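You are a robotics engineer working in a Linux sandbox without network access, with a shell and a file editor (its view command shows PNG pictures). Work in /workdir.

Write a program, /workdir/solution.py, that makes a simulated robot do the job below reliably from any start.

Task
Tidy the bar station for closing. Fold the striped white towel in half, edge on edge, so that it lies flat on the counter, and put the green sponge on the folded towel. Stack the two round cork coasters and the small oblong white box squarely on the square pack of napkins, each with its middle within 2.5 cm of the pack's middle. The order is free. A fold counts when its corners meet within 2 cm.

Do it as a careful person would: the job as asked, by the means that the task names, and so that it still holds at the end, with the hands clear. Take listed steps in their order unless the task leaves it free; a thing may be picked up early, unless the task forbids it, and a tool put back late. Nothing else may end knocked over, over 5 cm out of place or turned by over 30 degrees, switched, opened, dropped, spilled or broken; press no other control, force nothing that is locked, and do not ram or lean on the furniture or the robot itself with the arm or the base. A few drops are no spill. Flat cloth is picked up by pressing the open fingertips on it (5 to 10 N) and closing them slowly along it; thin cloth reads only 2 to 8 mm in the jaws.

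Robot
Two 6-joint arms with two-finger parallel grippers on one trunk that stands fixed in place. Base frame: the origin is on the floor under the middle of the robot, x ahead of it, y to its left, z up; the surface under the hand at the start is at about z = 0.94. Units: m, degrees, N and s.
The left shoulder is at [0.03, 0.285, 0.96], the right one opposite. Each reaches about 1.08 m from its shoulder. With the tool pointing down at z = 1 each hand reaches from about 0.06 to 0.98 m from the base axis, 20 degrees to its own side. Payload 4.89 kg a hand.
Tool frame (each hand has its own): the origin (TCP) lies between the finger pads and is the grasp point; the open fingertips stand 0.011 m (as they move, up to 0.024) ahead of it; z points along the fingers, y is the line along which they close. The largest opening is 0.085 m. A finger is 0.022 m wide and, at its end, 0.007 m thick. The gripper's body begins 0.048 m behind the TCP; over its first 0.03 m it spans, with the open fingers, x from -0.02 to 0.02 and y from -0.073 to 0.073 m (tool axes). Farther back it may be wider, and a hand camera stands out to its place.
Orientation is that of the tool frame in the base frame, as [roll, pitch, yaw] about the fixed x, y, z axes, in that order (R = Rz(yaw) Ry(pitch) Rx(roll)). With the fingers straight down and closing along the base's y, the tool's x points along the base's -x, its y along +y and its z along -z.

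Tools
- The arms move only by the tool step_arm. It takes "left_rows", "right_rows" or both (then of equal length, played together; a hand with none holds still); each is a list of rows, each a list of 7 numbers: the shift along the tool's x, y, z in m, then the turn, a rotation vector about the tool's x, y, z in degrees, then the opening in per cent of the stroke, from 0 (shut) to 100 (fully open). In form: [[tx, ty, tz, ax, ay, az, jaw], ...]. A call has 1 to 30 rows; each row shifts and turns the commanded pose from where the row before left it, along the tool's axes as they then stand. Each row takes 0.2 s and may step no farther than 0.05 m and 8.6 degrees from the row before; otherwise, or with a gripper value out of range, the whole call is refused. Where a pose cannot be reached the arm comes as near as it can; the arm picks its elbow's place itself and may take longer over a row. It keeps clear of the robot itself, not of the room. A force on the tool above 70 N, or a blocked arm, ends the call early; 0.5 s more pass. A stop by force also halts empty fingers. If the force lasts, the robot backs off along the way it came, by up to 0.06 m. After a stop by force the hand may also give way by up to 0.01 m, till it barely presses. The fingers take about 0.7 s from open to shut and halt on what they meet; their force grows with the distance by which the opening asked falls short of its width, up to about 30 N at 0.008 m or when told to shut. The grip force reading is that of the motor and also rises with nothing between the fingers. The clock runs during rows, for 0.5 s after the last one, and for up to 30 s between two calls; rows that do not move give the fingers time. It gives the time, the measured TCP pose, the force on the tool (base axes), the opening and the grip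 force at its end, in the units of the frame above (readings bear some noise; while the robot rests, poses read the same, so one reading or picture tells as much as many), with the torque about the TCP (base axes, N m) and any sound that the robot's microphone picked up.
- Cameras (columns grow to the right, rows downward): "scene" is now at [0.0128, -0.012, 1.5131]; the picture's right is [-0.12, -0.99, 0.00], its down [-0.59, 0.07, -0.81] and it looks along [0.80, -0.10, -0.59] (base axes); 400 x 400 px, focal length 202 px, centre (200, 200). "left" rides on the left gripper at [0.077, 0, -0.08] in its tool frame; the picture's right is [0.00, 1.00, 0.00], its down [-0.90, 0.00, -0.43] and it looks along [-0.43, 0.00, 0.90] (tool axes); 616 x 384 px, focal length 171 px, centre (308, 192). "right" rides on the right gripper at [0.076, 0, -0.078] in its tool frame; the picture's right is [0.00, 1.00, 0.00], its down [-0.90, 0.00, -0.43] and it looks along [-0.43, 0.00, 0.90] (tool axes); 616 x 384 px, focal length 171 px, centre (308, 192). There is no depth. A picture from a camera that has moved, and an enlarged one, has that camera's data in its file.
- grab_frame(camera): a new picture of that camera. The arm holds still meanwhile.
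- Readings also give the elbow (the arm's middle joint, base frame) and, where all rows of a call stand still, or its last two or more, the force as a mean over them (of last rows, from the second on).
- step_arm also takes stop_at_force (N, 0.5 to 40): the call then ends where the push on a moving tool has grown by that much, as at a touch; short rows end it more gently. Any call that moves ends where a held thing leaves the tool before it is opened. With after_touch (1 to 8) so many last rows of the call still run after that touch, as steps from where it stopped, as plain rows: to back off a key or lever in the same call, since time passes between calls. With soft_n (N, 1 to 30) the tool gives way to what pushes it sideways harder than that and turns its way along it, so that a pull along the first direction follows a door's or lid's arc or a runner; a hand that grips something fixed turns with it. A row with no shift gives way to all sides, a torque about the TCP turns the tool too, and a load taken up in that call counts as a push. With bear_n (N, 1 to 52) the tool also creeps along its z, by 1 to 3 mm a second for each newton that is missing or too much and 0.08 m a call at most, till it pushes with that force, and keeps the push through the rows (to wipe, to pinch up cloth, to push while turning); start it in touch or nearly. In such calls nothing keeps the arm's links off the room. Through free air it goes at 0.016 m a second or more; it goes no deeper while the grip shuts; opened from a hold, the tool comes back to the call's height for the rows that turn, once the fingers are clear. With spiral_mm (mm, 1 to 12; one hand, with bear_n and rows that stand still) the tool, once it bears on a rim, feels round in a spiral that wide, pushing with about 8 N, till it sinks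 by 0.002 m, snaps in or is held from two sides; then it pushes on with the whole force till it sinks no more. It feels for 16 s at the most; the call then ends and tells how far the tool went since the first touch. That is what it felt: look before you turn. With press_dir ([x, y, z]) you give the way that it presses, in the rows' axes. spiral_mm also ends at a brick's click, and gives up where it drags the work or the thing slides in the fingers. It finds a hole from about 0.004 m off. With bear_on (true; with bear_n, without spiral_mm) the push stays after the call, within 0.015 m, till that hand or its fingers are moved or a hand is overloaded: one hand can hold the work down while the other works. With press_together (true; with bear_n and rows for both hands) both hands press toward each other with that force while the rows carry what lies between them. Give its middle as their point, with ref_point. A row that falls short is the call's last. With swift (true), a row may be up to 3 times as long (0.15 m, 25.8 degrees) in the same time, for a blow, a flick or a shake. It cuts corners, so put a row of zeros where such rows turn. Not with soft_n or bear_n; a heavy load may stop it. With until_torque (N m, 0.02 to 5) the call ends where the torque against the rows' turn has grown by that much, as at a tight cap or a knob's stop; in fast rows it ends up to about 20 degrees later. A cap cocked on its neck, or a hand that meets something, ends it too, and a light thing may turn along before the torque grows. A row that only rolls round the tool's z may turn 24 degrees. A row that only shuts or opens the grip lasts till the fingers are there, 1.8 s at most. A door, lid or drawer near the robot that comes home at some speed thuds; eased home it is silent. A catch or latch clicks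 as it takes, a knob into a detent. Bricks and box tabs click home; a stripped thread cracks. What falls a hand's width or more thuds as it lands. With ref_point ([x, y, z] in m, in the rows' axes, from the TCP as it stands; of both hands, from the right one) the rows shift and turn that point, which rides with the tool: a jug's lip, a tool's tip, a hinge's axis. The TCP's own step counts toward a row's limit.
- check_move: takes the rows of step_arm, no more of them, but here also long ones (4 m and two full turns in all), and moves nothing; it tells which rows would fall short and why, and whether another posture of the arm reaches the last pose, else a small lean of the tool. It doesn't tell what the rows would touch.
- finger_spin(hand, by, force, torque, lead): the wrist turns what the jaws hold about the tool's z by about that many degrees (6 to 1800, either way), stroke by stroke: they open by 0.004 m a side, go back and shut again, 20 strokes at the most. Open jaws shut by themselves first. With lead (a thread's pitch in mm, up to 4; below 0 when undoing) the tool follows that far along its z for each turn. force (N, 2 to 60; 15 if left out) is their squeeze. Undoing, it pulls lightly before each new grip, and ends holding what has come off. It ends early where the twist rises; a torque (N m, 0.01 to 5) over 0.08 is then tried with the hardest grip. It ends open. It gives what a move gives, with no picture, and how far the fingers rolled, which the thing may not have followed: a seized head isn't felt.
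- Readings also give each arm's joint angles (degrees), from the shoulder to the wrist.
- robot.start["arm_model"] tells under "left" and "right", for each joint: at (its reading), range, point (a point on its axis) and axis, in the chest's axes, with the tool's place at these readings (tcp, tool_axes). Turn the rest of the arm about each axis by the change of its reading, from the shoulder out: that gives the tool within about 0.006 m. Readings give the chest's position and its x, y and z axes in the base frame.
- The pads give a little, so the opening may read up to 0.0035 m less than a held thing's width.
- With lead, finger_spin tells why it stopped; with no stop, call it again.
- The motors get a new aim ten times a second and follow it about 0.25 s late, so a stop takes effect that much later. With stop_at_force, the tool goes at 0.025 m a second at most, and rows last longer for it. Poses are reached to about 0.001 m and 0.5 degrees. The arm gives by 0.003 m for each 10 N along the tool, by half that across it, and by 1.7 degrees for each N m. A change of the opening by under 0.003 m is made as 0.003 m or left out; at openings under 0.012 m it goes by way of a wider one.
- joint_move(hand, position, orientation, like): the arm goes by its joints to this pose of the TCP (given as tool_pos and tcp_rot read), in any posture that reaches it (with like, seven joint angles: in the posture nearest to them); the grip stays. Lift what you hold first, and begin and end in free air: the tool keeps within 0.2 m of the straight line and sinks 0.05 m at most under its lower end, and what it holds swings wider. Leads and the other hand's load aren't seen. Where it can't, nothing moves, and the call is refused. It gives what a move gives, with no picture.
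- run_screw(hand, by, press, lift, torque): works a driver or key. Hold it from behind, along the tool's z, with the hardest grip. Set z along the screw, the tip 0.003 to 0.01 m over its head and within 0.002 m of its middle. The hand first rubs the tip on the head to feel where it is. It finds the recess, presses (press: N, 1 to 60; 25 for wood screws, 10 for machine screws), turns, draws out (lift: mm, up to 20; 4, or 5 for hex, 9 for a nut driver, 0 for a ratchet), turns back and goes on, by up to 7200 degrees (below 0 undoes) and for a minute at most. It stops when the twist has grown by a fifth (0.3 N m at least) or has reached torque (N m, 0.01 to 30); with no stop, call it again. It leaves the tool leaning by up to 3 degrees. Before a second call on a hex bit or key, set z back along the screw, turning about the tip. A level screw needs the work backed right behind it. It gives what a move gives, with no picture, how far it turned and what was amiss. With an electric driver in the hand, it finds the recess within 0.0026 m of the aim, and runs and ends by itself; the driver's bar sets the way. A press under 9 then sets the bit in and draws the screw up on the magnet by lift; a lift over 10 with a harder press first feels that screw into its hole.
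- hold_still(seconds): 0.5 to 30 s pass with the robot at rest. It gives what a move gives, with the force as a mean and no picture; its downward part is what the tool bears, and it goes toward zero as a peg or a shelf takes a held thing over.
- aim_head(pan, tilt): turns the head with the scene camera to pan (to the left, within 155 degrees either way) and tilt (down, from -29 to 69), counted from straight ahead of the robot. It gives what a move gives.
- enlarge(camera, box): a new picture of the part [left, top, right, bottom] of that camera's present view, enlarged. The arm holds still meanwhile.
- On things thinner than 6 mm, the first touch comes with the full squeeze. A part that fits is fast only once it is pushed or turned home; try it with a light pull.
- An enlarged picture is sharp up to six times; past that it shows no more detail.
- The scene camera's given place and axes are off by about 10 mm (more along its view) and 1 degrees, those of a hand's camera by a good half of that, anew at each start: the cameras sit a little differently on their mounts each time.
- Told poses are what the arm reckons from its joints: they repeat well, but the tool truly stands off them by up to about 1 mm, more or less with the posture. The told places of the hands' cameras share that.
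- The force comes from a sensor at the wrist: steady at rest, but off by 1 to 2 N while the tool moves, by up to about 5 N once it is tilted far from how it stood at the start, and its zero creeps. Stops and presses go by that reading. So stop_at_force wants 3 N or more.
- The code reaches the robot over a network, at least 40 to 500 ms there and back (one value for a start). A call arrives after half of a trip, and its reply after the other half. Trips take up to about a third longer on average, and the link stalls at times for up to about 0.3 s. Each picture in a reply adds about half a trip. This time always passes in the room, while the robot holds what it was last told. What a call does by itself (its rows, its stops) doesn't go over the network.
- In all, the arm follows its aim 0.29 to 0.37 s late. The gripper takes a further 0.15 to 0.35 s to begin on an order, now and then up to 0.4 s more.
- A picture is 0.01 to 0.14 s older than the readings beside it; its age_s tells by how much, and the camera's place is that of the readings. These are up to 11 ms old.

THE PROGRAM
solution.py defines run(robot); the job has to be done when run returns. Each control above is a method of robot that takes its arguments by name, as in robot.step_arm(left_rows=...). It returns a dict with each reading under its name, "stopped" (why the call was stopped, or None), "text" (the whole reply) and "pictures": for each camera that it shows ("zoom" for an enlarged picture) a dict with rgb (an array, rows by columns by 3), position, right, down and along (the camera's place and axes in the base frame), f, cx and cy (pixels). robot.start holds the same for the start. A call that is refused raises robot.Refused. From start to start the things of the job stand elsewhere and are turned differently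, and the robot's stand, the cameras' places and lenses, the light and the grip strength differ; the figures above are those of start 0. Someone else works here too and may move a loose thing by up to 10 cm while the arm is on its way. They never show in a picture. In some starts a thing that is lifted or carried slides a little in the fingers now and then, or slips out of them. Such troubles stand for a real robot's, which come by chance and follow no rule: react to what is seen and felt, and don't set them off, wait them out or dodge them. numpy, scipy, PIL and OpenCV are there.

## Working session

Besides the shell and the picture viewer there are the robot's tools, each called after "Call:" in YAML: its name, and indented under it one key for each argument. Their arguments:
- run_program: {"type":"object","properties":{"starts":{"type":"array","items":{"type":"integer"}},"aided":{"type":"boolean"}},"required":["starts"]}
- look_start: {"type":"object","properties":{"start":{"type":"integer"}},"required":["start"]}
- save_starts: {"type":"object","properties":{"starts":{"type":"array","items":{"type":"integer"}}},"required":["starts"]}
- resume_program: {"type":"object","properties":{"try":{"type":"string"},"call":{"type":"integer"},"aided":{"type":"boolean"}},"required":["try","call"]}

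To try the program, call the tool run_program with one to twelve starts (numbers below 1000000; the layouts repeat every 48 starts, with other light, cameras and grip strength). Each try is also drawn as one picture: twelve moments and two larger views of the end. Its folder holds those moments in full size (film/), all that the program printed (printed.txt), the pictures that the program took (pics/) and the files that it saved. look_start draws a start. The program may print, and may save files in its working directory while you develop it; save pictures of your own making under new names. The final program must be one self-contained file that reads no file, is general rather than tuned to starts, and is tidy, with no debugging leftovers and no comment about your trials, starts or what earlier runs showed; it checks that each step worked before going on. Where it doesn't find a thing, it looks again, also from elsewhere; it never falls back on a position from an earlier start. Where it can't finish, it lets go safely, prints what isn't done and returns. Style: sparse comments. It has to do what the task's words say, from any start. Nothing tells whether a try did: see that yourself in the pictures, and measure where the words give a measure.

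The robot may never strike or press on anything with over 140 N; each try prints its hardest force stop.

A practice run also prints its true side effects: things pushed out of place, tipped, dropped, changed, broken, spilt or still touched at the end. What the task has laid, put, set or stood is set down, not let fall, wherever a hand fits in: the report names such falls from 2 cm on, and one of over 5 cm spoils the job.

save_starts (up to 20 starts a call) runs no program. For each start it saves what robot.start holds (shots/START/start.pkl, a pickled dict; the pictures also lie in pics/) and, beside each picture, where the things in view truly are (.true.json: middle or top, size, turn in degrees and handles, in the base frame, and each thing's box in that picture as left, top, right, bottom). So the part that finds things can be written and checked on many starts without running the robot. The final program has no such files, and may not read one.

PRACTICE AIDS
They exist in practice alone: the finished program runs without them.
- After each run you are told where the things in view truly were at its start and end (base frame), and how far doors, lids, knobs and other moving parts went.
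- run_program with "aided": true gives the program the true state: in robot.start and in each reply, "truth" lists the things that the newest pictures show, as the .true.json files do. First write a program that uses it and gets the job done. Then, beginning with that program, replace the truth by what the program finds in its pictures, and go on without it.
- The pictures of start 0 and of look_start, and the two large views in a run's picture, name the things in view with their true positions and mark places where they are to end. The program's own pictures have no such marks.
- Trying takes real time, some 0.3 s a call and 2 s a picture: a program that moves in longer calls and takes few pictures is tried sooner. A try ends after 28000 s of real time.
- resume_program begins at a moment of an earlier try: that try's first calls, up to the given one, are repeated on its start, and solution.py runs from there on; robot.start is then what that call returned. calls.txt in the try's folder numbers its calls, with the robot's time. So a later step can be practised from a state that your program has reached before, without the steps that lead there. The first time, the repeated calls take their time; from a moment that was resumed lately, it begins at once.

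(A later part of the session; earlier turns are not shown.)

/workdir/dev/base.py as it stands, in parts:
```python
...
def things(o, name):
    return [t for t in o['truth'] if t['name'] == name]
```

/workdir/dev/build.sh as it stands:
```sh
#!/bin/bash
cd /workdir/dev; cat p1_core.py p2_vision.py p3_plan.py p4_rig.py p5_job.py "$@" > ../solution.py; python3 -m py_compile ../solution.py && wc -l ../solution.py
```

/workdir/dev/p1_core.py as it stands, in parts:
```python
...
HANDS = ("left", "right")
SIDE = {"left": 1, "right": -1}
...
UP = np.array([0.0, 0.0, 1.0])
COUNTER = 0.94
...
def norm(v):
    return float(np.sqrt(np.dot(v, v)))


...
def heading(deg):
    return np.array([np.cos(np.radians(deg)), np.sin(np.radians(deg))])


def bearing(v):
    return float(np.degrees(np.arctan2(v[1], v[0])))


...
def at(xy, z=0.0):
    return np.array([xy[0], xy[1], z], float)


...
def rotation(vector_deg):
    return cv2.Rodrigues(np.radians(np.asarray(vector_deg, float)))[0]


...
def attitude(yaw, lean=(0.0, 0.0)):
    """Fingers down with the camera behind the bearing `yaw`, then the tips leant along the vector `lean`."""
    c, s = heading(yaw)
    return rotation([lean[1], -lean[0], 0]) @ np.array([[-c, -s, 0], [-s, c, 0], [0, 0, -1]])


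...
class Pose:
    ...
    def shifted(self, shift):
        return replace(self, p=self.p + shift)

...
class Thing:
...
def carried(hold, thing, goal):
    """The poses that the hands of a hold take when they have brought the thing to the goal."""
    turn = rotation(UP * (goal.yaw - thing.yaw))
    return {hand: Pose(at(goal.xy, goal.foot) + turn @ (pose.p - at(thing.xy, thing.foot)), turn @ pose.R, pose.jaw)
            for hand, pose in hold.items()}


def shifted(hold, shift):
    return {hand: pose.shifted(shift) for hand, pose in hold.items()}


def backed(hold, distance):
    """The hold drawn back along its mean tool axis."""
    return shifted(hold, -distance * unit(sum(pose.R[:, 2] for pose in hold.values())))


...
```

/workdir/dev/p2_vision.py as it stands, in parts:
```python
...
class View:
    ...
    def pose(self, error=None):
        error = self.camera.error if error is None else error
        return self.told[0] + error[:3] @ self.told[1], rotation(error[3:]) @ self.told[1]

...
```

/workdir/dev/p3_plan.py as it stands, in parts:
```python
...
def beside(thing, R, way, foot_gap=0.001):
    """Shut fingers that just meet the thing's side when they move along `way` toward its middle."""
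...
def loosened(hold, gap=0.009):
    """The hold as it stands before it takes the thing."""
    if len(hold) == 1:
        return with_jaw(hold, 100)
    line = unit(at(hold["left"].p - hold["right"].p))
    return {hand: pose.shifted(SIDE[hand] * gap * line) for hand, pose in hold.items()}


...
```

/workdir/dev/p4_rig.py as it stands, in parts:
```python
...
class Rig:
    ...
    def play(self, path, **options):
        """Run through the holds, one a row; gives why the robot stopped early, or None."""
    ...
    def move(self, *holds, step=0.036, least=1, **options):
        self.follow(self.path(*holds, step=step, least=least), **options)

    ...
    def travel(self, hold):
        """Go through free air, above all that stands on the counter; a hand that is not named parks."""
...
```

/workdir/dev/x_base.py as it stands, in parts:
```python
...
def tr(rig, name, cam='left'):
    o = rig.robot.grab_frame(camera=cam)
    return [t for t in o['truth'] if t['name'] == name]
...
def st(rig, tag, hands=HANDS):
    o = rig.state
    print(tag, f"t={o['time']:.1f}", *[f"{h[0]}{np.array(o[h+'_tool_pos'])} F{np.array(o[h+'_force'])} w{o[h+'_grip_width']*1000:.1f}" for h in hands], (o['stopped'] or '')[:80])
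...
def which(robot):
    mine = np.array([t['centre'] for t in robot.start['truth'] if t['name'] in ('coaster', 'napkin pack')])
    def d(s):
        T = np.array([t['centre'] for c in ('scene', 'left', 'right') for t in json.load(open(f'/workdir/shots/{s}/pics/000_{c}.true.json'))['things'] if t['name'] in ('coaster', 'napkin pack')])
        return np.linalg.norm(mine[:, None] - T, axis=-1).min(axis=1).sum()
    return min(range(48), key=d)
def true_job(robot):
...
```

```bash
cd /workdir; for s in 1 10 33 23; do echo "### $s"; grep -A9 '^take .* coaster' runs/012_start$s/log.txt | cut -c1-200 | grep -v refine | head -24; done
```

```text
### 1
take second coaster
  #48 t=113 3s n=5 l[0.547,-0.14,1.008] F[-1.9,0.3,0.] w0.0 g19 r[0.522,-0.281,1.008] F[1.7,0.6,-0.8] w0.0 g19 
  #49 t=116 6s n=13 stop_at_force=4 l[0.573,-0.145,0.964] F[-2.4,0.,0.7] w0.0 g20 r[0.548,-0.285,0.964] F[1.1,0.7,-1.] w0.0 g19 
  #50 t=118 3s n=4 l[0.57,-0.153,0.964] F[-1.6,0.5,0.2] w0.0 g19 r[0.549,-0.277,0.964] F[1.1,0.6,-1.3] w0.0 g18 
  #51 t=120 4s n=6 bear_n=6 press_together=True l[0.571,-0.154,0.964] F[-0.6,6.8,0.4] w0.0 g20 r[0.549,-0.276,0.964] F[0.4,-5.9,-0.4] w0.0 g15 
ferry second coaster
  #52 t=124 11s n=18 bear_n=6 press_together=True l[0.859,-0.086,1.019] F[-1.9,6.2,-0.1] w0.0 g19 r[0.859,-0.209,1.02] F[1.,-4.5,-2.] w0.0 g15 
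  #53 t=126 6s n=5 bear_n=6 press_together=True l[0.859,-0.088,1.006] F[-1.8,6.,0.5] w0.0 g20 r[0.858,-0.211,1.004] F[0.6,-5.1,-1.] w0.0 g15 
  #54 t=128 4s n=4 l[0.858,-0.081,1.005] F[-1.6,0.4,0.6] w0.0 g20 r[0.858,-0.217,1.005] F[1.,1.5,-1.2] w0.0 g19 
  #55 t=130 5s n=9 l[0.793,-0.082,1.113] F[-1.7,0.7,0.1] w84.8 g0 r[0.792,-0.218,1.112] F[1.2,1.5,-2.3] w85.2 g0 
--
take first coaster
  #61 t=138 3s n=5 l[0.46,0.001,1.01] F[-1.8,0.2,0.4] w0.0 g20 r[0.461,-0.142,1.01] F[1.3,0.4,-1.2] w0.0 g19 
  #62 t=141 6s n=13 stop_at_force=4 l[0.482,0.002,0.966] F[-1.5,0.6,0.3] w0.0 g21 r[0.483,-0.143,0.964] F[0.9,0.2,-0.9] w0.0 g19 
  #63 t=143 3s n=4 l[0.482,-0.008,0.965] F[-1.7,1.3,0.5] w0.0 g20 r[0.482,-0.133,0.966] F[1.,-0.4,-1.5] w0.0 g19 
  #64 t=145 5s n=6 bear_n=6 press_together=True l[0.482,-0.009,0.965] F[-1.,6.4,1.3] w0.0 g15 r[0.483,-0.132,0.966] F[1.1,-5.1,-1.7] w0.0 g19 
ferry first coaster
  #65 t=150 12s n=21 bear_n=6 press_together=True l[0.872,-0.087,1.027] F[-0.1,5.8,0.] w0.0 g15 r[0.85,-0.208,1.027] F[-0.1,-4.5,-1.7] w0.0 g19 
  #66 t=152 6s n=6 bear_n=6 press_together=True l[0.872,-0.087,1.011] F[0.5,7.1,0.8] w0.0 g16 r[0.849,-0.208,1.012] F[-0.1,-6.3,-0.7] w0.0 g19 
  #67 t=153 3s n=4 l[0.872,-0.081,1.011] F[-1.2,-0.2,-0.1] w0.0 g20 r[0.848,-0.215,1.011] F[1.1,0.9,-1.4] w0.0 g19 
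  #68 t=156 5s n=9 l[0.818,-0.072,1.124] F[-1.1,0.4,0.1] w84.8 g0 r[0.793,-0.204,1.123] F[1.1,0.8,-1.1] w84.8 g0 
### 10
take first coaster
  #48 t=108 4s n=5 l[0.809,0.232,1.012] F[-1.,-0.1,1.3] w0.0 g18 r[0.834,0.09,1.012] F[0.,-0.1,-0.1] w0.0 g20 
  #49 t=112 6s n=13 stop_at_force=4 l[0.826,0.234,0.966] F[-1.,-0.2,1.2] w0.0 g18 r[0.85,0.094,0.966] F[-0.9,-0.5,-0.2] w0.0 g21 
  #50 t=114 3s n=4 l[0.827,0.226,0.966] F[-1.4,0.4,1.3] w0.0 g17 r[0.849,0.103,0.965] F[-0.8,-0.8,-0.5] w0.0 g20 
  #51 t=116 6s n=6 bear_n=6 press_together=True l[0.828,0.224,0.966] F[-2.1,5.2,1.3] w0.0 g18 r[0.85,0.103,0.966] F[1.1,-5.2,-0.3] w0.0 g15 
ferry first coaster
  #52 t=120 10s n=16 bear_n=6 press_together=True l[0.659,0.012,1.022] F[-0.8,0.2,1.] w0.0 g18 r[0.678,-0.098,1.02] F[-0.2,0.2,-0.5] w0.0 g20 
  TROUBLE in ferry the first coaster is not in the fingers
  TROUBLE in carry the first coaster is not in the fingers
  TROUBLE in bring the first coaster is not in the fingers
--
take first coaster
  #82 t=162 3s n=5 l[0.835,0.192,1.016] F[0.1,0.1,0.5] w0.0 g20 r[0.785,0.058,1.016] F[-0.5,0.6,0.2] w0.0 g16 
  #83 t=166 6s n=13 stop_at_force=4 l[0.835,0.191,0.965] F[0.4,-0.1,2.] w0.0 g20 r[0.785,0.057,0.966] F[-0.2,-0.2,0.8] w0.0 g16 
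  #84 t=167 3s n=4 l[0.831,0.183,0.965] F[0.,1.8,3.] w0.0 g20 r[0.789,0.065,0.965] F[-0.3,-0.3,0.5] w0.0 g15 
  #85 t=169 5s n=6 bear_n=6 press_together=True l[0.831,0.183,0.965] F[1.,5.5,3.] w0.0 g15 r[0.789,0.066,0.965] F[-2.1,-5.9,2.5] w0.0 g15 
ferry first coaster
  #86 t=173 9s n=12 bear_n=6 press_together=True l[0.683,0.009,1.021] F[0.3,0.2,0.4] w0.0 g20 r[0.666,-0.095,1.02] F[0.3,0.2,0.6] w0.0 g16 
  TROUBLE in ferry the first coaster is not in the fingers
  TROUBLE in carry the first coaster is not in the fingers
  TROUBLE in bring the first coaster is not in the fingers
--
take first coaster
  #101 t=192 3s n=5 l[0.793,0.158,1.015] F[0.4,0.,0.8] w0.0 g20 r[0.769,0.017,1.016] F[0.,0.1,0.5] w0.0 g18 
### 33
take first coaster
  #50 t=107 4s n=5 l[0.712,0.035,1.015] F[0.2,0.1,0.9] w0.0 g24 r[0.736,-0.108,1.016] F[0.4,0.3,0.1] w0.0 g24 
  #51 t=110 6s n=13 stop_at_force=4 l[0.712,0.034,0.966] F[0.3,-0.1,0.] w0.0 g24 r[0.736,-0.106,0.965] F[-0.1,0.2,-0.2] w0.0 g25 
  #52 t=112 3s n=4 l[0.713,0.025,0.965] F[-0.3,0.,0.2] w0.0 g24 r[0.734,-0.099,0.965] F[0.3,-0.5,0.1] w0.0 g25 
  #53 t=114 4s n=6 bear_n=6 press_together=True l[0.714,0.024,0.965] F[-1.2,5.9,0.7] w0.0 g23 r[0.734,-0.098,0.965] F[0.7,-5.2,0.1] w0.0 g23 
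ferry first coaster
  #54 t=116 7s n=9 bear_n=6 press_together=True l[0.706,-0.131,1.022] F[-0.1,0.2,0.5] w0.0 g25 r[0.799,-0.208,1.02] F[-0.3,0.4,-0.7] w0.0 g25 
  #55 t=118 3s n=6 bear_n=6 press_together=True l[0.712,-0.134,1.005] F[-0.1,0.2,0.] w0.0 g24 r[0.794,-0.203,1.005] F[0.,0.3,-0.4] w0.0 g25 
  #56 t=120 3s n=4 l[0.705,-0.129,1.005] F[0.5,-0.8,-0.1] w0.0 g24 r[0.8,-0.209,1.004] F[0.3,0.1,-0.5] w0.0 g24 
  #57 t=122 4s n=9 l[0.695,-0.121,1.13] F[0.4,-0.3,-0.5] w85.2 g0 r[0.791,-0.201,1.13] F[-0.1,0.,-0.3] w84.8 g0 
--
take first coaster
  #69 t=135 4s n=5 l[0.757,-0.001,1.054] F[-0.6,-0.1,0.] w0.0 g24 r[0.685,-0.126,1.054] F[-0.1,0.2,-0.3] w0.0 g27 
  #70 t=138 7s n=13 stop_at_force=4 l[0.767,-0.009,1.006] F[-0.3,0.1,-0.1] w0.0 g24 r[0.696,-0.133,1.006] F[-0.6,-0.8,0.] w0.0 g26 
  #71 t=140 5s n=4 l[0.763,-0.015,1.006] F[0.5,-0.4,-0.3] w0.0 g24 r[0.701,-0.124,1.006] F[-0.1,-0.2,-0.2] w0.0 g26 
  #72 t=142 7s n=6 bear_n=6 press_together=True l[0.759,-0.024,1.006] F[-0.1,0.6,-0.6] w0.0 g24 r[0.705,-0.116,1.006] F[-0.3,-0.4,-0.5] w0.0 g27 
  TROUBLE in carry the first coaster is not in the fingers
  TROUBLE in bring the first coaster is not in the fingers
  TROUBLE in pile the first coaster is not in the fingers
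let_go
  #73 t=144 6s n=4 l[0.759,-0.024,1.006] F[-0.2,0.4,-0.4] w85.2 g0 r[0.705,-0.116,1.006] F[-0.1,-0.2,-0.7] w84.8 g0 
--
take first coaster
  #81 t=156 4s n=5 l[0.751,0.005,1.052] F[-0.3,-0.4,-0.4] w0.0 g27 r[0.68,-0.119,1.052] F[-0.4,-0.1,-0.3] w0.0 g26 
### 23
take first coaster
  #48 t=124 4s n=5 l[0.798,-0.18,1.008] F[0.8,0.6,-0.5] w0.0 g33 r[0.797,-0.324,1.007] F[0.6,-0.2,1.5] w0.0 g34 
  #49 t=127 7s n=13 stop_at_force=4 l[0.823,-0.18,0.964] F[0.9,-0.2,-0.6] w0.0 g34 r[0.823,-0.324,0.965] F[1.9,-0.2,0.7] w0.0 g34 
  #50 t=128 3s n=4 l[0.823,-0.189,0.964] F[0.5,0.2,-0.6] w0.0 g34 r[0.824,-0.315,0.965] F[1.8,-0.6,1.1] w0.0 g34 
  #51 t=130 7s n=6 bear_n=6 press_together=True l[0.824,-0.19,0.965] F[0.6,5.8,-0.5] w0.0 g34 r[0.823,-0.315,0.965] F[1.9,-5.4,1.5] w0.0 g33 
ferry first coaster
  #52 t=133 8s n=11 bear_n=6 press_together=True l[0.912,-0.057,1.02] F[0.9,0.2,-0.8] w0.0 g34 r[0.911,-0.177,1.021] F[1.6,-0.9,1.7] w0.0 g35 
  #53 t=135 4s n=6 bear_n=6 press_together=True l[0.911,-0.066,1.004] F[0.4,0.4,-0.4] w0.0 g34 r[0.911,-0.169,1.004] F[1.5,-0.6,1.5] w0.0 g35 
  #54 t=137 4s n=4 l[0.912,-0.057,1.005] F[1.2,0.,-1.] w0.0 g34 r[0.912,-0.177,1.004] F[1.6,-0.1,1.] w0.0 g34 
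  #55 t=139 5s n=9 l[0.846,-0.058,1.112] F[0.9,0.3,-0.6] w84.9 g0 r[0.847,-0.177,1.111] F[2.1,0.1,1.1] w85.2 g0 
--
take first coaster
  #75 t=170 4s n=5 l[0.831,-0.168,1.004] F[1.1,-0.3,-1.] w0.0 g31 r[0.832,-0.311,1.004] F[1.8,-0.3,1.5] w0.0 g32 
  #76 t=173 7s n=13 stop_at_force=4 l[0.863,-0.167,0.964] F[0.6,0.2,-0.9] w0.0 g30 r[0.862,-0.311,0.963] F[1.3,0.2,1.8] w0.0 g32 
  #77 t=174 4s n=4 l[0.861,-0.177,0.964] F[1.1,1.1,-1.6] w0.0 g31 r[0.862,-0.302,0.964] F[1.,-0.6,1.9] w0.0 g32 
  #78 t=176 6s n=6 bear_n=6 press_together=True l[0.861,-0.177,0.964] F[0.9,5.8,-1.2] w0.0 g31 r[0.862,-0.301,0.964] F[1.4,-5.3,1.7] w0.0 g33 
ferry first coaster
  #79 t=179 7s n=9 bear_n=6 press_together=True l[0.911,-0.052,1.019] F[1.2,-0.1,-1.2] w0.0 g31 r[0.91,-0.182,1.02] F[2.1,-0.2,0.9] w0.0 g32 
  #80 t=180 4s n=6 bear_n=6 press_together=True l[0.91,-0.067,1.003] F[1.1,0.6,-0.3] w0.0 g31 r[0.91,-0.169,1.007] F[2.2,-1.8,5.1] w0.0 g32 
  #81 t=182 4s n=4 l[0.91,-0.058,1.003] F[0.9,0.5,-1.1] w0.0 g31 r[0.91,-0.177,1.004] F[1.4,-0.1,1.1] w0.0 g32 
  #82 t=184 4s n=9 l[0.836,-0.058,1.105] F[0.9,0.4,-1.3] w85.2 g0 r[0.837,-0.177,1.105] F[1.5,-0.1,1.4] w85.2 g0 
--
take first coaster
  #94 t=195 4s n=5 l[0.819,-0.146,1.004] F[1.2,1.,-0.7] w0.0 g34 r[0.868,-0.281,1.004] F[1.2,-0.1,1.5] w0.0 g32 
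```

```bash
cd /workdir; cut -c1-200 runs/008_start1/printed.txt; sed -n 48,56p runs/012_start23/calls.txt;  grep -B8 -A16 '^take first coaster' runs/012_start23/log.txt | cut -c1-200 | head -40
```

```text
0 3 0 press [0.7, 6.6, 0.8] [0.5, -5.7, 0.3] [ 0.0006 -0.0085  0.0014] [-0.0001  0.0086  0.0006] None
 lift [0.489, -0.07, 0.992] 0 None
 carry [0.589, -0.07, 0.992] 0 None
 put [ 0.589 -0.071  0.943]
35 0 0 press [-1.5, 7.2, 0.3] [1.4, -5.3, -0.5] [ 0.0011 -0.0086  0.0008] [0.0004 0.0086 0.0008] None
 lift [0.589, -0.071, 0.993] 0 None
 carry [0.589, -0.071, 0.993] 0 None
 put [ 0.589 -0.071  0.943]
35 3 0 press [-1.7, 6.8, 1.0] [1.5, -5.2, 0.7] [ 0.0004 -0.0088  0.001 ] [-0.0003  0.0087  0.0016] None
 lift [0.59, -0.071, 0.992] 1 None
 carry [0.59, -0.071, 0.992] 0 None
 put [ 0.59  -0.072  0.943]
35 3 0.005 press [-2.0, 7.9, 0.4] [1.7, -6.6, -1.2] [ 0.0001 -0.0093  0.0019] [0.0006 0.0098 0.0006] None
 lift [0.59, -0.072, 0.993] 0 None
 carry [0.59, -0.072, 0.992] 0 None
 put [ 0.589 -0.072  0.943]
35 3 -0.005 press [-1.8, 7.2, 0.4] [0.9, -5.3, -1.2] [ 0.     -0.0089  0.0015] [-0.0002  0.0093  0.0019] None
 lift [0.589, -0.071, 0.993] 0 None
 carry [0.59, -0.071, 0.993] 0 None
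 put [ 0.589 -0.072  0.943]
35 10 0 press [-1.5, 6.5, 0.4] [1.1, -4.9, -1.8] [ 0.0014 -0.0098  0.0008] [0.0004 0.0096 0.001 ] None
 lift [0.589, -0.071, 0.943] 0 None
 carry [0.589, -0.071, 0.943] 0 None
 put [ 0.59  -0.073  0.943]
48 123.7 s step_arm
49 127.0 s step_arm
50 128.4 s step_arm
51 130.3 s step_arm
52 133.2 s step_arm
53 135.1 s step_arm
54 136.6 s step_arm
55 139.0 s step_arm
56 139.1 s grab_frame
  #45 t=122 5s n=12 l[0.76,-0.18,1.071] F[0.7,0.5,0.1] w85.2 g0 r[0.761,-0.324,1.072] F[1.3,-0.1,1.6] w85.2 g0 
find first coaster
spot first coaster
     refine coaster [0.832,-0.252] r0.012 0.81 n2
     refine coaster [0.832,-0.252] r0.008 0.81 n2
     refine coaster [0.832,-0.252] r0.004 0.81 n2
  -> True [0.832,-0.252] yaw 0 foot 0.940 true [0.833, -0.252, 0.943] tilt 0 err 1.0
carry first coaster
take first coaster
  #48 t=124 4s n=5 l[0.798,-0.18,1.008] F[0.8,0.6,-0.5] w0.0 g33 r[0.797,-0.324,1.007] F[0.6,-0.2,1.5] w0.0 g34 
  #49 t=127 7s n=13 stop_at_force=4 l[0.823,-0.18,0.964] F[0.9,-0.2,-0.6] w0.0 g34 r[0.823,-0.324,0.965] F[1.9,-0.2,0.7] w0.0 g34 
  #50 t=128 3s n=4 l[0.823,-0.189,0.964] F[0.5,0.2,-0.6] w0.0 g34 r[0.824,-0.315,0.965] F[1.8,-0.6,1.1] w0.0 g34 
  #51 t=130 7s n=6 bear_n=6 press_together=True l[0.824,-0.19,0.965] F[0.6,5.8,-0.5] w0.0 g34 r[0.823,-0.315,0.965] F[1.9,-5.4,1.5] w0.0 g33 
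ferry first coaster
  #52 t=133 8s n=11 bear_n=6 press_together=True l[0.912,-0.057,1.02] F[0.9,0.2,-0.8] w0.0 g34 r[0.911,-0.177,1.021] F[1.6,-0.9,1.7] w0.0 g35 
  #53 t=135 4s n=6 bear_n=6 press_together=True l[0.911,-0.066,1.004] F[0.4,0.4,-0.4] w0.0 g34 r[0.911,-0.169,1.004] F[1.5,-0.6,1.5] w0.0 g35 
  #54 t=137 4s n=4 l[0.912,-0.057,1.005] F[1.2,0.,-1.] w0.0 g34 r[0.912,-0.177,1.004] F[1.6,-0.1,1.] w0.0 g34 
  #55 t=139 5s n=9 l[0.846,-0.058,1.112] F[0.9,0.3,-0.6] w84.9 g0 r[0.847,-0.177,1.111] F[2.1,0.1,1.1] w85.2 g0 
find first coaster
spot first coaster
     refine coaster [0.909,-0.126] r0.012 0.13 n2
     refine coaster [0.848,-0.16] r0.008 0.30 n2
     refine coaster [0.86,-0.224] r0.008 0.26 n2
  -> False [0.92,-0.117] yaw 0 foot 0.980 true [0.863, -0.206, 0.943] tilt 0 err 105.6
  #58 t=142 3s n=7 l[0.919,0.014,1.17] F[1.3,-0.1,-1.7] w84.9 g0 r[0.918,-0.247,1.171] F[1.2,-0.6,0.8] w85.2 g0 
--
  #72 t=167 8s n=24 l[0.79,-0.167,1.067] F[1.,0.1,-0.7] w84.9 g0 r[0.79,-0.311,1.065] F[1.4,-0.3,1.5] w85.2 g0 
find first coaster
spot first coaster
     refine coaster [0.872,-0.238] r0.012 0.80 n2
     refine coaster [0.872,-0.238] r0.008 0.80 n2
     refine coaster [0.872,-0.239] r0.004 0.80 n2
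  -> True [0.872,-0.239] yaw 0 foot 0.940 true [0.872, -0.239, 0.943] tilt 0 err 0.3
carry first coaster
take first coaster
  #75 t=170 4s n=5 l[0.831,-0.168,1.004] F[1.1,-0.3,-1.] w0.0 g31 r[0.832,-0.311,1.004] F[1.8,-0.3,1.5] w0.0 g32 
  #76 t=173 7s n=13 stop_at_force=4 l[0.863,-0.167,0.964] F[0.6,0.2,-0.9] w0.0 g30 r[0.862,-0.311,0.963] F[1.3,0.2,1.8] w0.0 g32 
  #77 t=174 4s n=4 l[0.861,-0.177,0.964] F[1.1,1.1,-1.6] w0.0 g31 r[0.862,-0.302,0.964] F[1.,-0.6,1.9] w0.0 g32 
  #78 t=176 6s n=6 bear_n=6 press_together=True l[0.861,-0.177,0.964] F[0.9,5.8,-1.2] w0.0 g31 r[0.862,-0.301,0.964] F[1.4,-5.3,1.7] w0.0 g33 
ferry first coaster
```

```bash
cd /workdir/dev; cat > x3.py <<'EOF'
def run(robot):
    s = which(robot); job = true_job(robot); rig = job.rig
    name = max(('first coaster', 'second coaster'), key=lambda n: job.things[n].xy[1])
    V = {1: [(6, 1, 26), (12, 1, 26)], 2: [(12, 0, 26), (18, 1, 26)], 5: [(20, 0, 26), (12, 1, 41)], 46: [(12, 1, 0), (10, 1, 15)]}[s]
    def where():
        t = tr(rig, 'coaster', 'left') + tr(rig, 'coaster', 'scene'); mid = (rig.pose('left').p + rig.pose('right').p) / 2
        return min(t, key=lambda t: norm(np.array(t['centre']) - mid))
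    for force, bear, lean in V:
        thing = job.things[name]; line = heading(90)
        hold = {h: beside(thing, rotation(at(-lean * line)) @ attitude(bearing(-SIDE[h] * line), -4 * SIDE[h] * line), -SIDE[h] * line) for h in HANDS}
        rig.travel(backed(loosened(hold), 0.06)); rig.move(backed(loosened(hold), 0.02), loosened(hold), step=0.008); rig.move(hold, least=3)
        SQ = dict(bear_n=force, press_together=True); K = SQ if bear else {}
        rig.play([rig.now()] * 6, **SQ); st(rig, f'### F{force} bear{bear} lean{lean}')
        def go(d, turn, n):
            now = rig.now(); mid = Thing('coaster', (now['left'].p + now['right'].p)[:2] / 2)
            rig.play([carried(now, mid, replace(mid, xy=mid.xy + t * np.array(d[:2]), yaw=t * turn, foot=COUNTER + t * d[2])) for t in list(np.arange(1, n + 1) / n)], **K)
            F = rig.state['left_force'][1] - rig.state['right_force'][1]
            print(f"  {d} turn {turn} n {n}: F {F / 2:.1f} gap {norm(rig.pose('left').p - rig.pose('right').p) * 1000:.1f} {(rig.state['stopped'] or '')[:60]}")
            return F > 4
        ok = go((0, 0, 0.02), 0, 4) and go((0.1, 0, 0.03), 0, 8)
        for d, turn, n in (((0, 0.1, 0), 0, 10), ((0, -0.1, 0), 0, 7), ((0, 0, 0), 28, 7), ((0, 0.1, 0), -28, 5), ((0, -0.1, 0), 0, 4), ((0, 0.1, 0), 0, 3), ((0, -0.1, 0), 0, 3)):
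            ok = ok and go(d, turn, n)
        t = where(); print('  ->', t['centre'], t['tilt'])
        if ok:
            go((-0.1, 0, 0), 0, 8); go((0, 0, -0.049), 0, 8)
        rig.move(loosened(rig.now(), 0.012), least=3); rig.move(shifted(rig.now(), 0.08 * UP))
        t = where(); job.things[name] = Thing('coaster', np.array(t['centre'][:2]))
        if t['centre'][2] > 0.9445: break
EOF
./build.sh x_base.py x3.py
```

```text
1248 ../solution.py
```

Call:
run_program:
  starts: [1,2,5,46]
  aided: true

```text
start 1: the program ran to its end; ended at 49 s after 29 calls; force stops 0; side effects: none; picture: runs/018_start1/film.png
truly, at the start (base frame, m): bar towel middle [0.594, 0.232, 0.941], its own corners [[0.739, 0.074, 0.941], [0.742, 0.375, 0.941], [0.458, 0.383, 0.941], [0.456, 0.082, 0.943]], 100% lying open; mixing counter top [0.81, -0.6, 0.94], turned 90.0 degrees; coaster middle [0.489, -0.07, 0.943], turned 16.0 degrees; napkin pack middle [0.867, -0.147, 0.96], turned 131.0 degrees; coaster middle [0.568, -0.216, 0.943], turned -56.0 degrees; cocktail pick box middle [0.833, 0.128, 0.955], turned 90.0 degrees; sponge middle [0.952, 0.298, 0.956]; rinser plate middle [0.745, -0.288, 0.963], slid to -0.0 (shut 0.0, open 0.006)
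truly, at the end (base frame, m): bar towel middle [0.594, 0.232, 0.941], its own corners [[0.74, 0.074, 0.941], [0.742, 0.375, 0.941], [0.458, 0.383, 0.941], [0.456, 0.082, 0.943]], 100% lying open; coaster middle [0.688, 0.017, 0.943], turned 15.0 degrees; napkin pack middle [0.867, -0.147, 0.96], turned 131.0 degrees; coaster middle [0.568, -0.216, 0.943], turned -56.0 degrees; cocktail pick box middle [0.833, 0.128, 0.955], turned 90.0 degrees; sponge middle [0.952, 0.298, 0.956]; rinser plate middle [0.745, -0.288, 0.963], slid to -0.0 (shut 0.0, open 0.006)
truly, parts that move: rinser plate slides from 0 (shut) to 6 (open) mm: -0 at the start, -0 to -0 on the way, -0 at the end
### F6 bear1 lean26 t=11.3 l[ 0.482 -0.008  0.965] F[-0.9  7.6  1.3] w0.0 r[ 0.482 -0.132  0.966] F[ 1.  -5.2 -1. ] w0.0 
  (0, 0, 0.02) turn 0 n 4: F 6.3 gap 123.5 
  (0.1, 0, 0.03) turn 0 n 8: F 5.4 gap 123.7 
  (0, 0.1, 0) turn 0 n 10: F -0.6 gap 107.2 
  -> [0.589, -0.038, 0.943] 0
### F12 bear1 lean26 t=31.6 l[0.583 0.023 0.965] F[-0.9 12.9  1. ] w0.0 r[ 0.583 -0.1    0.966] F[  0.9 -10.9  -1.1] w0.0 
  (0, 0, 0.02) turn 0 n 4: F 10.8 gap 122.6 
  (0.1, 0, 0.03) turn 0 n 8: F 11.4 gap 122.5 
  (0, 0.1, 0) turn 0 n 10: F 2.6 gap 93.0 
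  (0, -0.1, 0) turn 0 n 7: F 10.4 gap 88.7 
  (0, 0, 0) turn 28 n 7: F 15.1 gap 87.6 
  (0, 0.1, 0) turn -28 n 5: F -0.1 gap 94.9 
  -> [0.688, 0.017, 0.943] 0

start 2: the program ran to its end; ended at 47 s after 29 calls; force stops 0; side effects: coaster was dropped, not set down; picture: runs/018_start2/film.png
truly, at the start (base frame, m): bar towel middle [0.544, 0.232, 0.941], its own corners [[0.689, 0.074, 0.941], [0.692, 0.375, 0.941], [0.408, 0.383, 0.941], [0.406, 0.082, 0.943]], 100% lying open; coaster middle [0.462, 0.007, 0.943], turned 69.0 degrees; napkin pack middle [0.92, 0.036, 0.96], turned 97.0 degrees; coaster middle [0.531, -0.155, 0.943], turned 85.0 degrees; cocktail pick box middle [0.807, 0.155, 0.955], turned 90.0 degrees; sponge middle [0.949, 0.305, 0.956]
truly, at the end (base frame, m): bar towel middle [0.542, 0.225, 0.941], its own corners [[0.691, 0.071, 0.941], [0.686, 0.372, 0.941], [0.402, 0.374, 0.941], [0.407, 0.072, 0.943]], 100% lying open; coaster middle [0.664, 0.05, 0.944], turned 88.0 degrees; napkin pack middle [0.92, 0.036, 0.96], turned 97.0 degrees; coaster middle [0.531, -0.155, 0.943], turned 85.0 degrees; cocktail pick box middle [0.807, 0.155, 0.955], turned 90.0 degrees; sponge middle [0.949, 0.305, 0.956]; rinser plate middle [0.695, -0.288, 0.963], slid to -0.0 (shut 0.0, open 0.006)
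truly, parts that move: rinser plate slides from 0 (shut) to 6 (open) mm: -0 at the start, -0 to -0 on the way, -0 at the end
### F12 bear0 lean26 t=11.0 l[0.456 0.07  0.965] F[-0.2 13.   1.1] w0.0 r[ 0.455 -0.055  0.965] F[ -1.1 -11.6   0.8] w0.0 
  (0, 0, 0.02) turn 0 n 4: F 9.8 gap 124.3 
  (0.1, 0, 0.03) turn 0 n 8: F 10.9 gap 124.6 
  (0, 0.1, 0) turn 0 n 10: F 10.4 gap 124.4 
  (0, -0.1, 0) turn 0 n 7: F 12.1 gap 124.2 
  (0, 0, 0) turn 28 n 7: F -0.1 gap 118.3 
  -> [0.564, 0.015, 0.943] 0
### F18 bear1 lean26 t=34.6 l[0.558 0.077 0.966] F[-0.9 18.2  1.7] w0.0 r[ 0.558 -0.046  0.966] F[ -1.3 -16.7   0.4] w0.0 
  (0, 0, 0.02) turn 0 n 4: F 17.7 gap 124.0 
  (0.1, 0, 0.03) turn 0 n 8: F 17.3 gap 124.2 
  (0, 0.1, 0) turn 0 n 10: F 13.4 gap 124.5 
  (0, -0.1, 0) turn 0 n 7: F -0.2 gap 120.7 
  -> [0.664, 0.05, 0.944] 1

start 5: the program ran to its end; ended at 69 s after 34 calls; force stops 0; side effects: none; picture: runs/018_start5/film.png
truly, at the start (base frame, m): bar towel middle [0.544, 0.231, 0.941], its own corners [[0.69, 0.073, 0.941], [0.692, 0.375, 0.941], [0.408, 0.383, 0.941], [0.406, 0.082, 0.943]], 100% lying open; mixing counter top [0.76, -0.6, 0.94], turned 90.0 degrees; coaster middle [0.442, -0.037, 0.943], turned 159.0 degrees; napkin pack middle [0.738, -0.127, 0.96], turned -166.0 degrees; coaster middle [0.542, -0.199, 0.943], turned 67.0 degrees; cocktail pick box middle [1.021, -0.06, 0.955], turned 90.0 degrees; sponge middle [0.99, 0.157, 0.956]; rinser plate middle [0.695, -0.288, 0.963], slid to -0.0 (shut 0.0, open 0.006); ice block middle [0.64, -0.508, 1.01], turned 85.0 degrees; small shaker tin middle [0.775, -0.525, 1.183], turned 90.0 degrees
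truly, at the end (base frame, m): bar towel middle [0.544, 0.231, 0.941], its own corners [[0.69, 0.073, 0.941], [0.692, 0.375, 0.941], [0.408, 0.383, 0.941], [0.406, 0.082, 0.943]], 100% lying open; coaster middle [0.592, -0.007, 0.943], turned 159.0 degrees; napkin pack middle [0.738, -0.127, 0.96], turned -166.0 degrees; coaster middle [0.542, -0.199, 0.943], turned 67.0 degrees; cocktail pick box middle [1.021, -0.06, 0.955], turned 90.0 degrees; sponge middle [0.99, 0.157, 0.956]; rinser plate middle [0.695, -0.288, 0.963], slid to -0.0 (shut 0.0, open 0.006)
truly, parts that move: rinser plate slides from 0 (shut) to 6 (open) mm: -0 at the start, -0 to -0 on the way, -0 at the end
### F20 bear0 lean26 t=12.4 l[0.436 0.007 0.965] F[ 0.2 14.6  0.9] w0.0 r[ 0.435 -0.081  0.965] F[  0.9 -14.2  -1.3] w0.0 
  (0, 0, 0.02) turn 0 n 4: F 17.0 gap 86.9 
  (0.1, 0, 0.03) turn 0 n 8: F 13.8 gap 88.1 
  (0, 0.1, 0) turn 0 n 10: F 14.1 gap 87.8 
  (0, -0.1, 0) turn 0 n 7: F 14.2 gap 88.1 
  (0, 0, 0) turn 28 n 7: F 13.8 gap 87.4 
  (0, 0.1, 0) turn -28 n 5: F 14.3 gap 87.0 
  (0, -0.1, 0) turn 0 n 4: F 13.8 gap 86.8 
  (0, 0.1, 0) turn 0 n 3: F 14.8 gap 87.0 
  (0, -0.1, 0) turn 0 n 3: F 14.3 gap 86.8 
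  -> [0.492, -0.047, 0.943] 0
  (-0.1, 0, 0) turn 0 n 8: F 18.8 gap 84.8 
  (0, 0, -0.049) turn 0 n 8: F 12.6 gap 87.5 
### F12 bear1 lean41 t=54.5 l[0.482 0.014 0.963] F[ 0.7 12.4  1. ] w0.0 r[ 0.481 -0.109  0.963] F[ -0.6 -11.1  -0.8] w0.0 
  (0, 0, 0.02) turn 0 n 4: F 10.9 gap 123.7 
  (0.1, 0, 0.03) turn 0 n 8: F 11.5 gap 123.3 
  (0, 0.1, 0) turn 0 n 10: F 1.1 gap 97.7 
  -> [0.592, -0.007, 0.943] 0

start 46: the program ran to its end; ended at 43 s after 26 calls; force stops 0; side effects: none; picture: runs/018_start46/film.png
truly, at the start (base frame, m): bar towel middle [0.594, 0.231, 0.941], its own corners [[0.74, 0.073, 0.941], [0.742, 0.375, 0.941], [0.458, 0.383, 0.941], [0.456, 0.082, 0.943]], 100% lying open; coaster middle [0.541, 0.001, 0.943], turned -58.0 degrees; napkin pack middle [0.953, 0.015, 0.96], turned -27.0 degrees; coaster middle [0.533, -0.159, 0.943], turned 2.0 degrees; cocktail pick box middle [1.09, 0.225, 0.955], turned 90.0 degrees; sponge middle [0.819, 0.294, 0.956]; rinser plate middle [0.745, -0.288, 0.963], slid to -0.0 (shut 0.0, open 0.006); ice block middle [0.69, -0.508, 1.01], turned 85.0 degrees
truly, at the end (base frame, m): bar towel middle [0.596, 0.225, 0.941], its own corners [[0.74, 0.065, 0.941], [0.745, 0.367, 0.941], [0.461, 0.378, 0.941], [0.457, 0.076, 0.943]], 100% lying open; coaster middle [0.741, 0.086, 0.944], turned -59.0 degrees; napkin pack middle [0.953, 0.015, 0.96], turned -27.0 degrees; coaster middle [0.533, -0.159, 0.943], turned 2.0 degrees; cocktail pick box middle [1.09, 0.225, 0.955], turned 90.0 degrees; sponge middle [0.819, 0.294, 0.956]; rinser plate middle [0.745, -0.288, 0.963], slid to -0.0 (shut 0.0, open 0.006)
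truly, parts that move: rinser plate slides from 0 (shut) to 6 (open) mm: -0 at the start, -0 to -0 on the way, -0 at the end
### F12 bear1 lean0 t=10.8 l[0.541 0.063 0.965] F[ 0.9 11.7  0.5] w0.0 r[ 0.542 -0.061  0.965] F[ -0.4 -11.7   1. ] w0.0 
  (0, 0, 0.02) turn 0 n 4: F 11.2 gap 123.3 
  (0.1, 0, 0.03) turn 0 n 8: F 10.1 gap 123.1 
  (0, 0.1, 0) turn 0 n 10: F -0.8 gap 98.5 
  -> [0.641, 0.048, 0.944] 1
### F10 bear1 lean15 t=31.1 l[0.638 0.11  0.966] F[0.8 9.6 0.5] w0.0 r[ 0.637 -0.013  0.966] F[-0.5 -9.6  0.4] w0.0 
  (0, 0, 0.02) turn 0 n 4: F 8.6 gap 123.3 
  (0.1, 0, 0.03) turn 0 n 8: F 9.2 gap 123.1 
  (0, 0.1, 0) turn 0 n 10: F -0.9 gap 96.6 
  -> [0.741, 0.086, 0.944] 2
```

```bash
cd /workdir/dev; cat > x3.py <<'EOF'
def run(robot):
    s = which(robot); job = true_job(robot); rig = job.rig
    name = max(('first coaster', 'second coaster'), key=lambda n: job.things[n].xy[1])
    V = {1: [(12, 4, 26), (8, 4, 26)], 2: [(12, 2, 26), (15, 4, 26)], 5: [(12, 4, 41), (12, 6, 26)], 46: [(12, 4, 0), (12, 0, 26)]}[s]
    def where():
        t = tr(rig, 'coaster', 'left') or tr(rig, 'coaster', 'scene'); mid = (rig.pose('left').p + rig.pose('right').p) / 2
        return min(t, key=lambda t: norm(np.array(t['centre']) - mid))
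    for force, inw, lean in V:
        thing = job.things[name]; line = heading(90)
        hold = {h: beside(thing, rotation(at(-lean * line)) @ attitude(bearing(-SIDE[h] * line), -inw * SIDE[h] * line), -SIDE[h] * line) for h in HANDS}
        rig.travel(backed(loosened(hold), 0.06)); rig.move(backed(loosened(hold), 0.02), loosened(hold), step=0.008); rig.move(hold, least=3)
        SQ = dict(bear_n=force, press_together=True)
        rig.play([rig.now()] * 6, **SQ); st(rig, f'### F{force} inward{inw} lean{lean}')
        def go(d, turn, n, look=False):
            now = rig.now(); mid = Thing('coaster', (now['left'].p + now['right'].p)[:2] / 2)
            rig.play([carried(now, mid, replace(mid, xy=mid.xy + t * np.array(d[:2]), yaw=t * turn, foot=COUNTER + t * d[2])) for t in list(np.arange(1, n + 1) / n)])
            F = np.subtract(rig.state['left_force'], rig.state['right_force']) / 2; e = ''
            if look:
                t = where(); e = f"above tips {(t['centre'][2] - np.mean([rig.pose(h).lowest for h in HANDS])) * 1000:.1f} tilt {t['tilt']}"
            print(f"  {d} turn {turn} n {n}: F {F.round(1)} gap {norm(rig.pose('left').p - rig.pose('right').p) * 1000:.1f}", e)
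            return F[1] > 2
        ok = go((0, 0, 0.02), 0, 4, 1) and go((0.12, -0.05, 0.03), 0, 8)
        for d, turn, n, l in (((0, 0.1, 0), 0, 6, 0), ((0, -0.1, 0), 0, 4, 1), ((0, 0, 0), 15, 12, 0), ((0, 0, 0), 15, 8, 1), ((0, 0, 0), -30, 12, 0), ((0, 0.1, 0), -28, 9, 1), ((0, -0.1, 0), 28, 7, 1)):
            ok = ok and go(d, turn, n, l)
        if ok:
            go((-0.1, 0.05, 0), 0, 8); go((0, 0, -0.049), 0, 8)
        rig.move(loosened(rig.now(), 0.012), least=3); rig.move(shifted(rig.now(), 0.08 * UP))
        t = where(); job.things[name] = Thing('coaster', np.array(t['centre'][:2]))
        if t['centre'][2] > 0.9445: break
EOF
./build.sh x_base.py x3.py
```

```text
1249 ../solution.py
```

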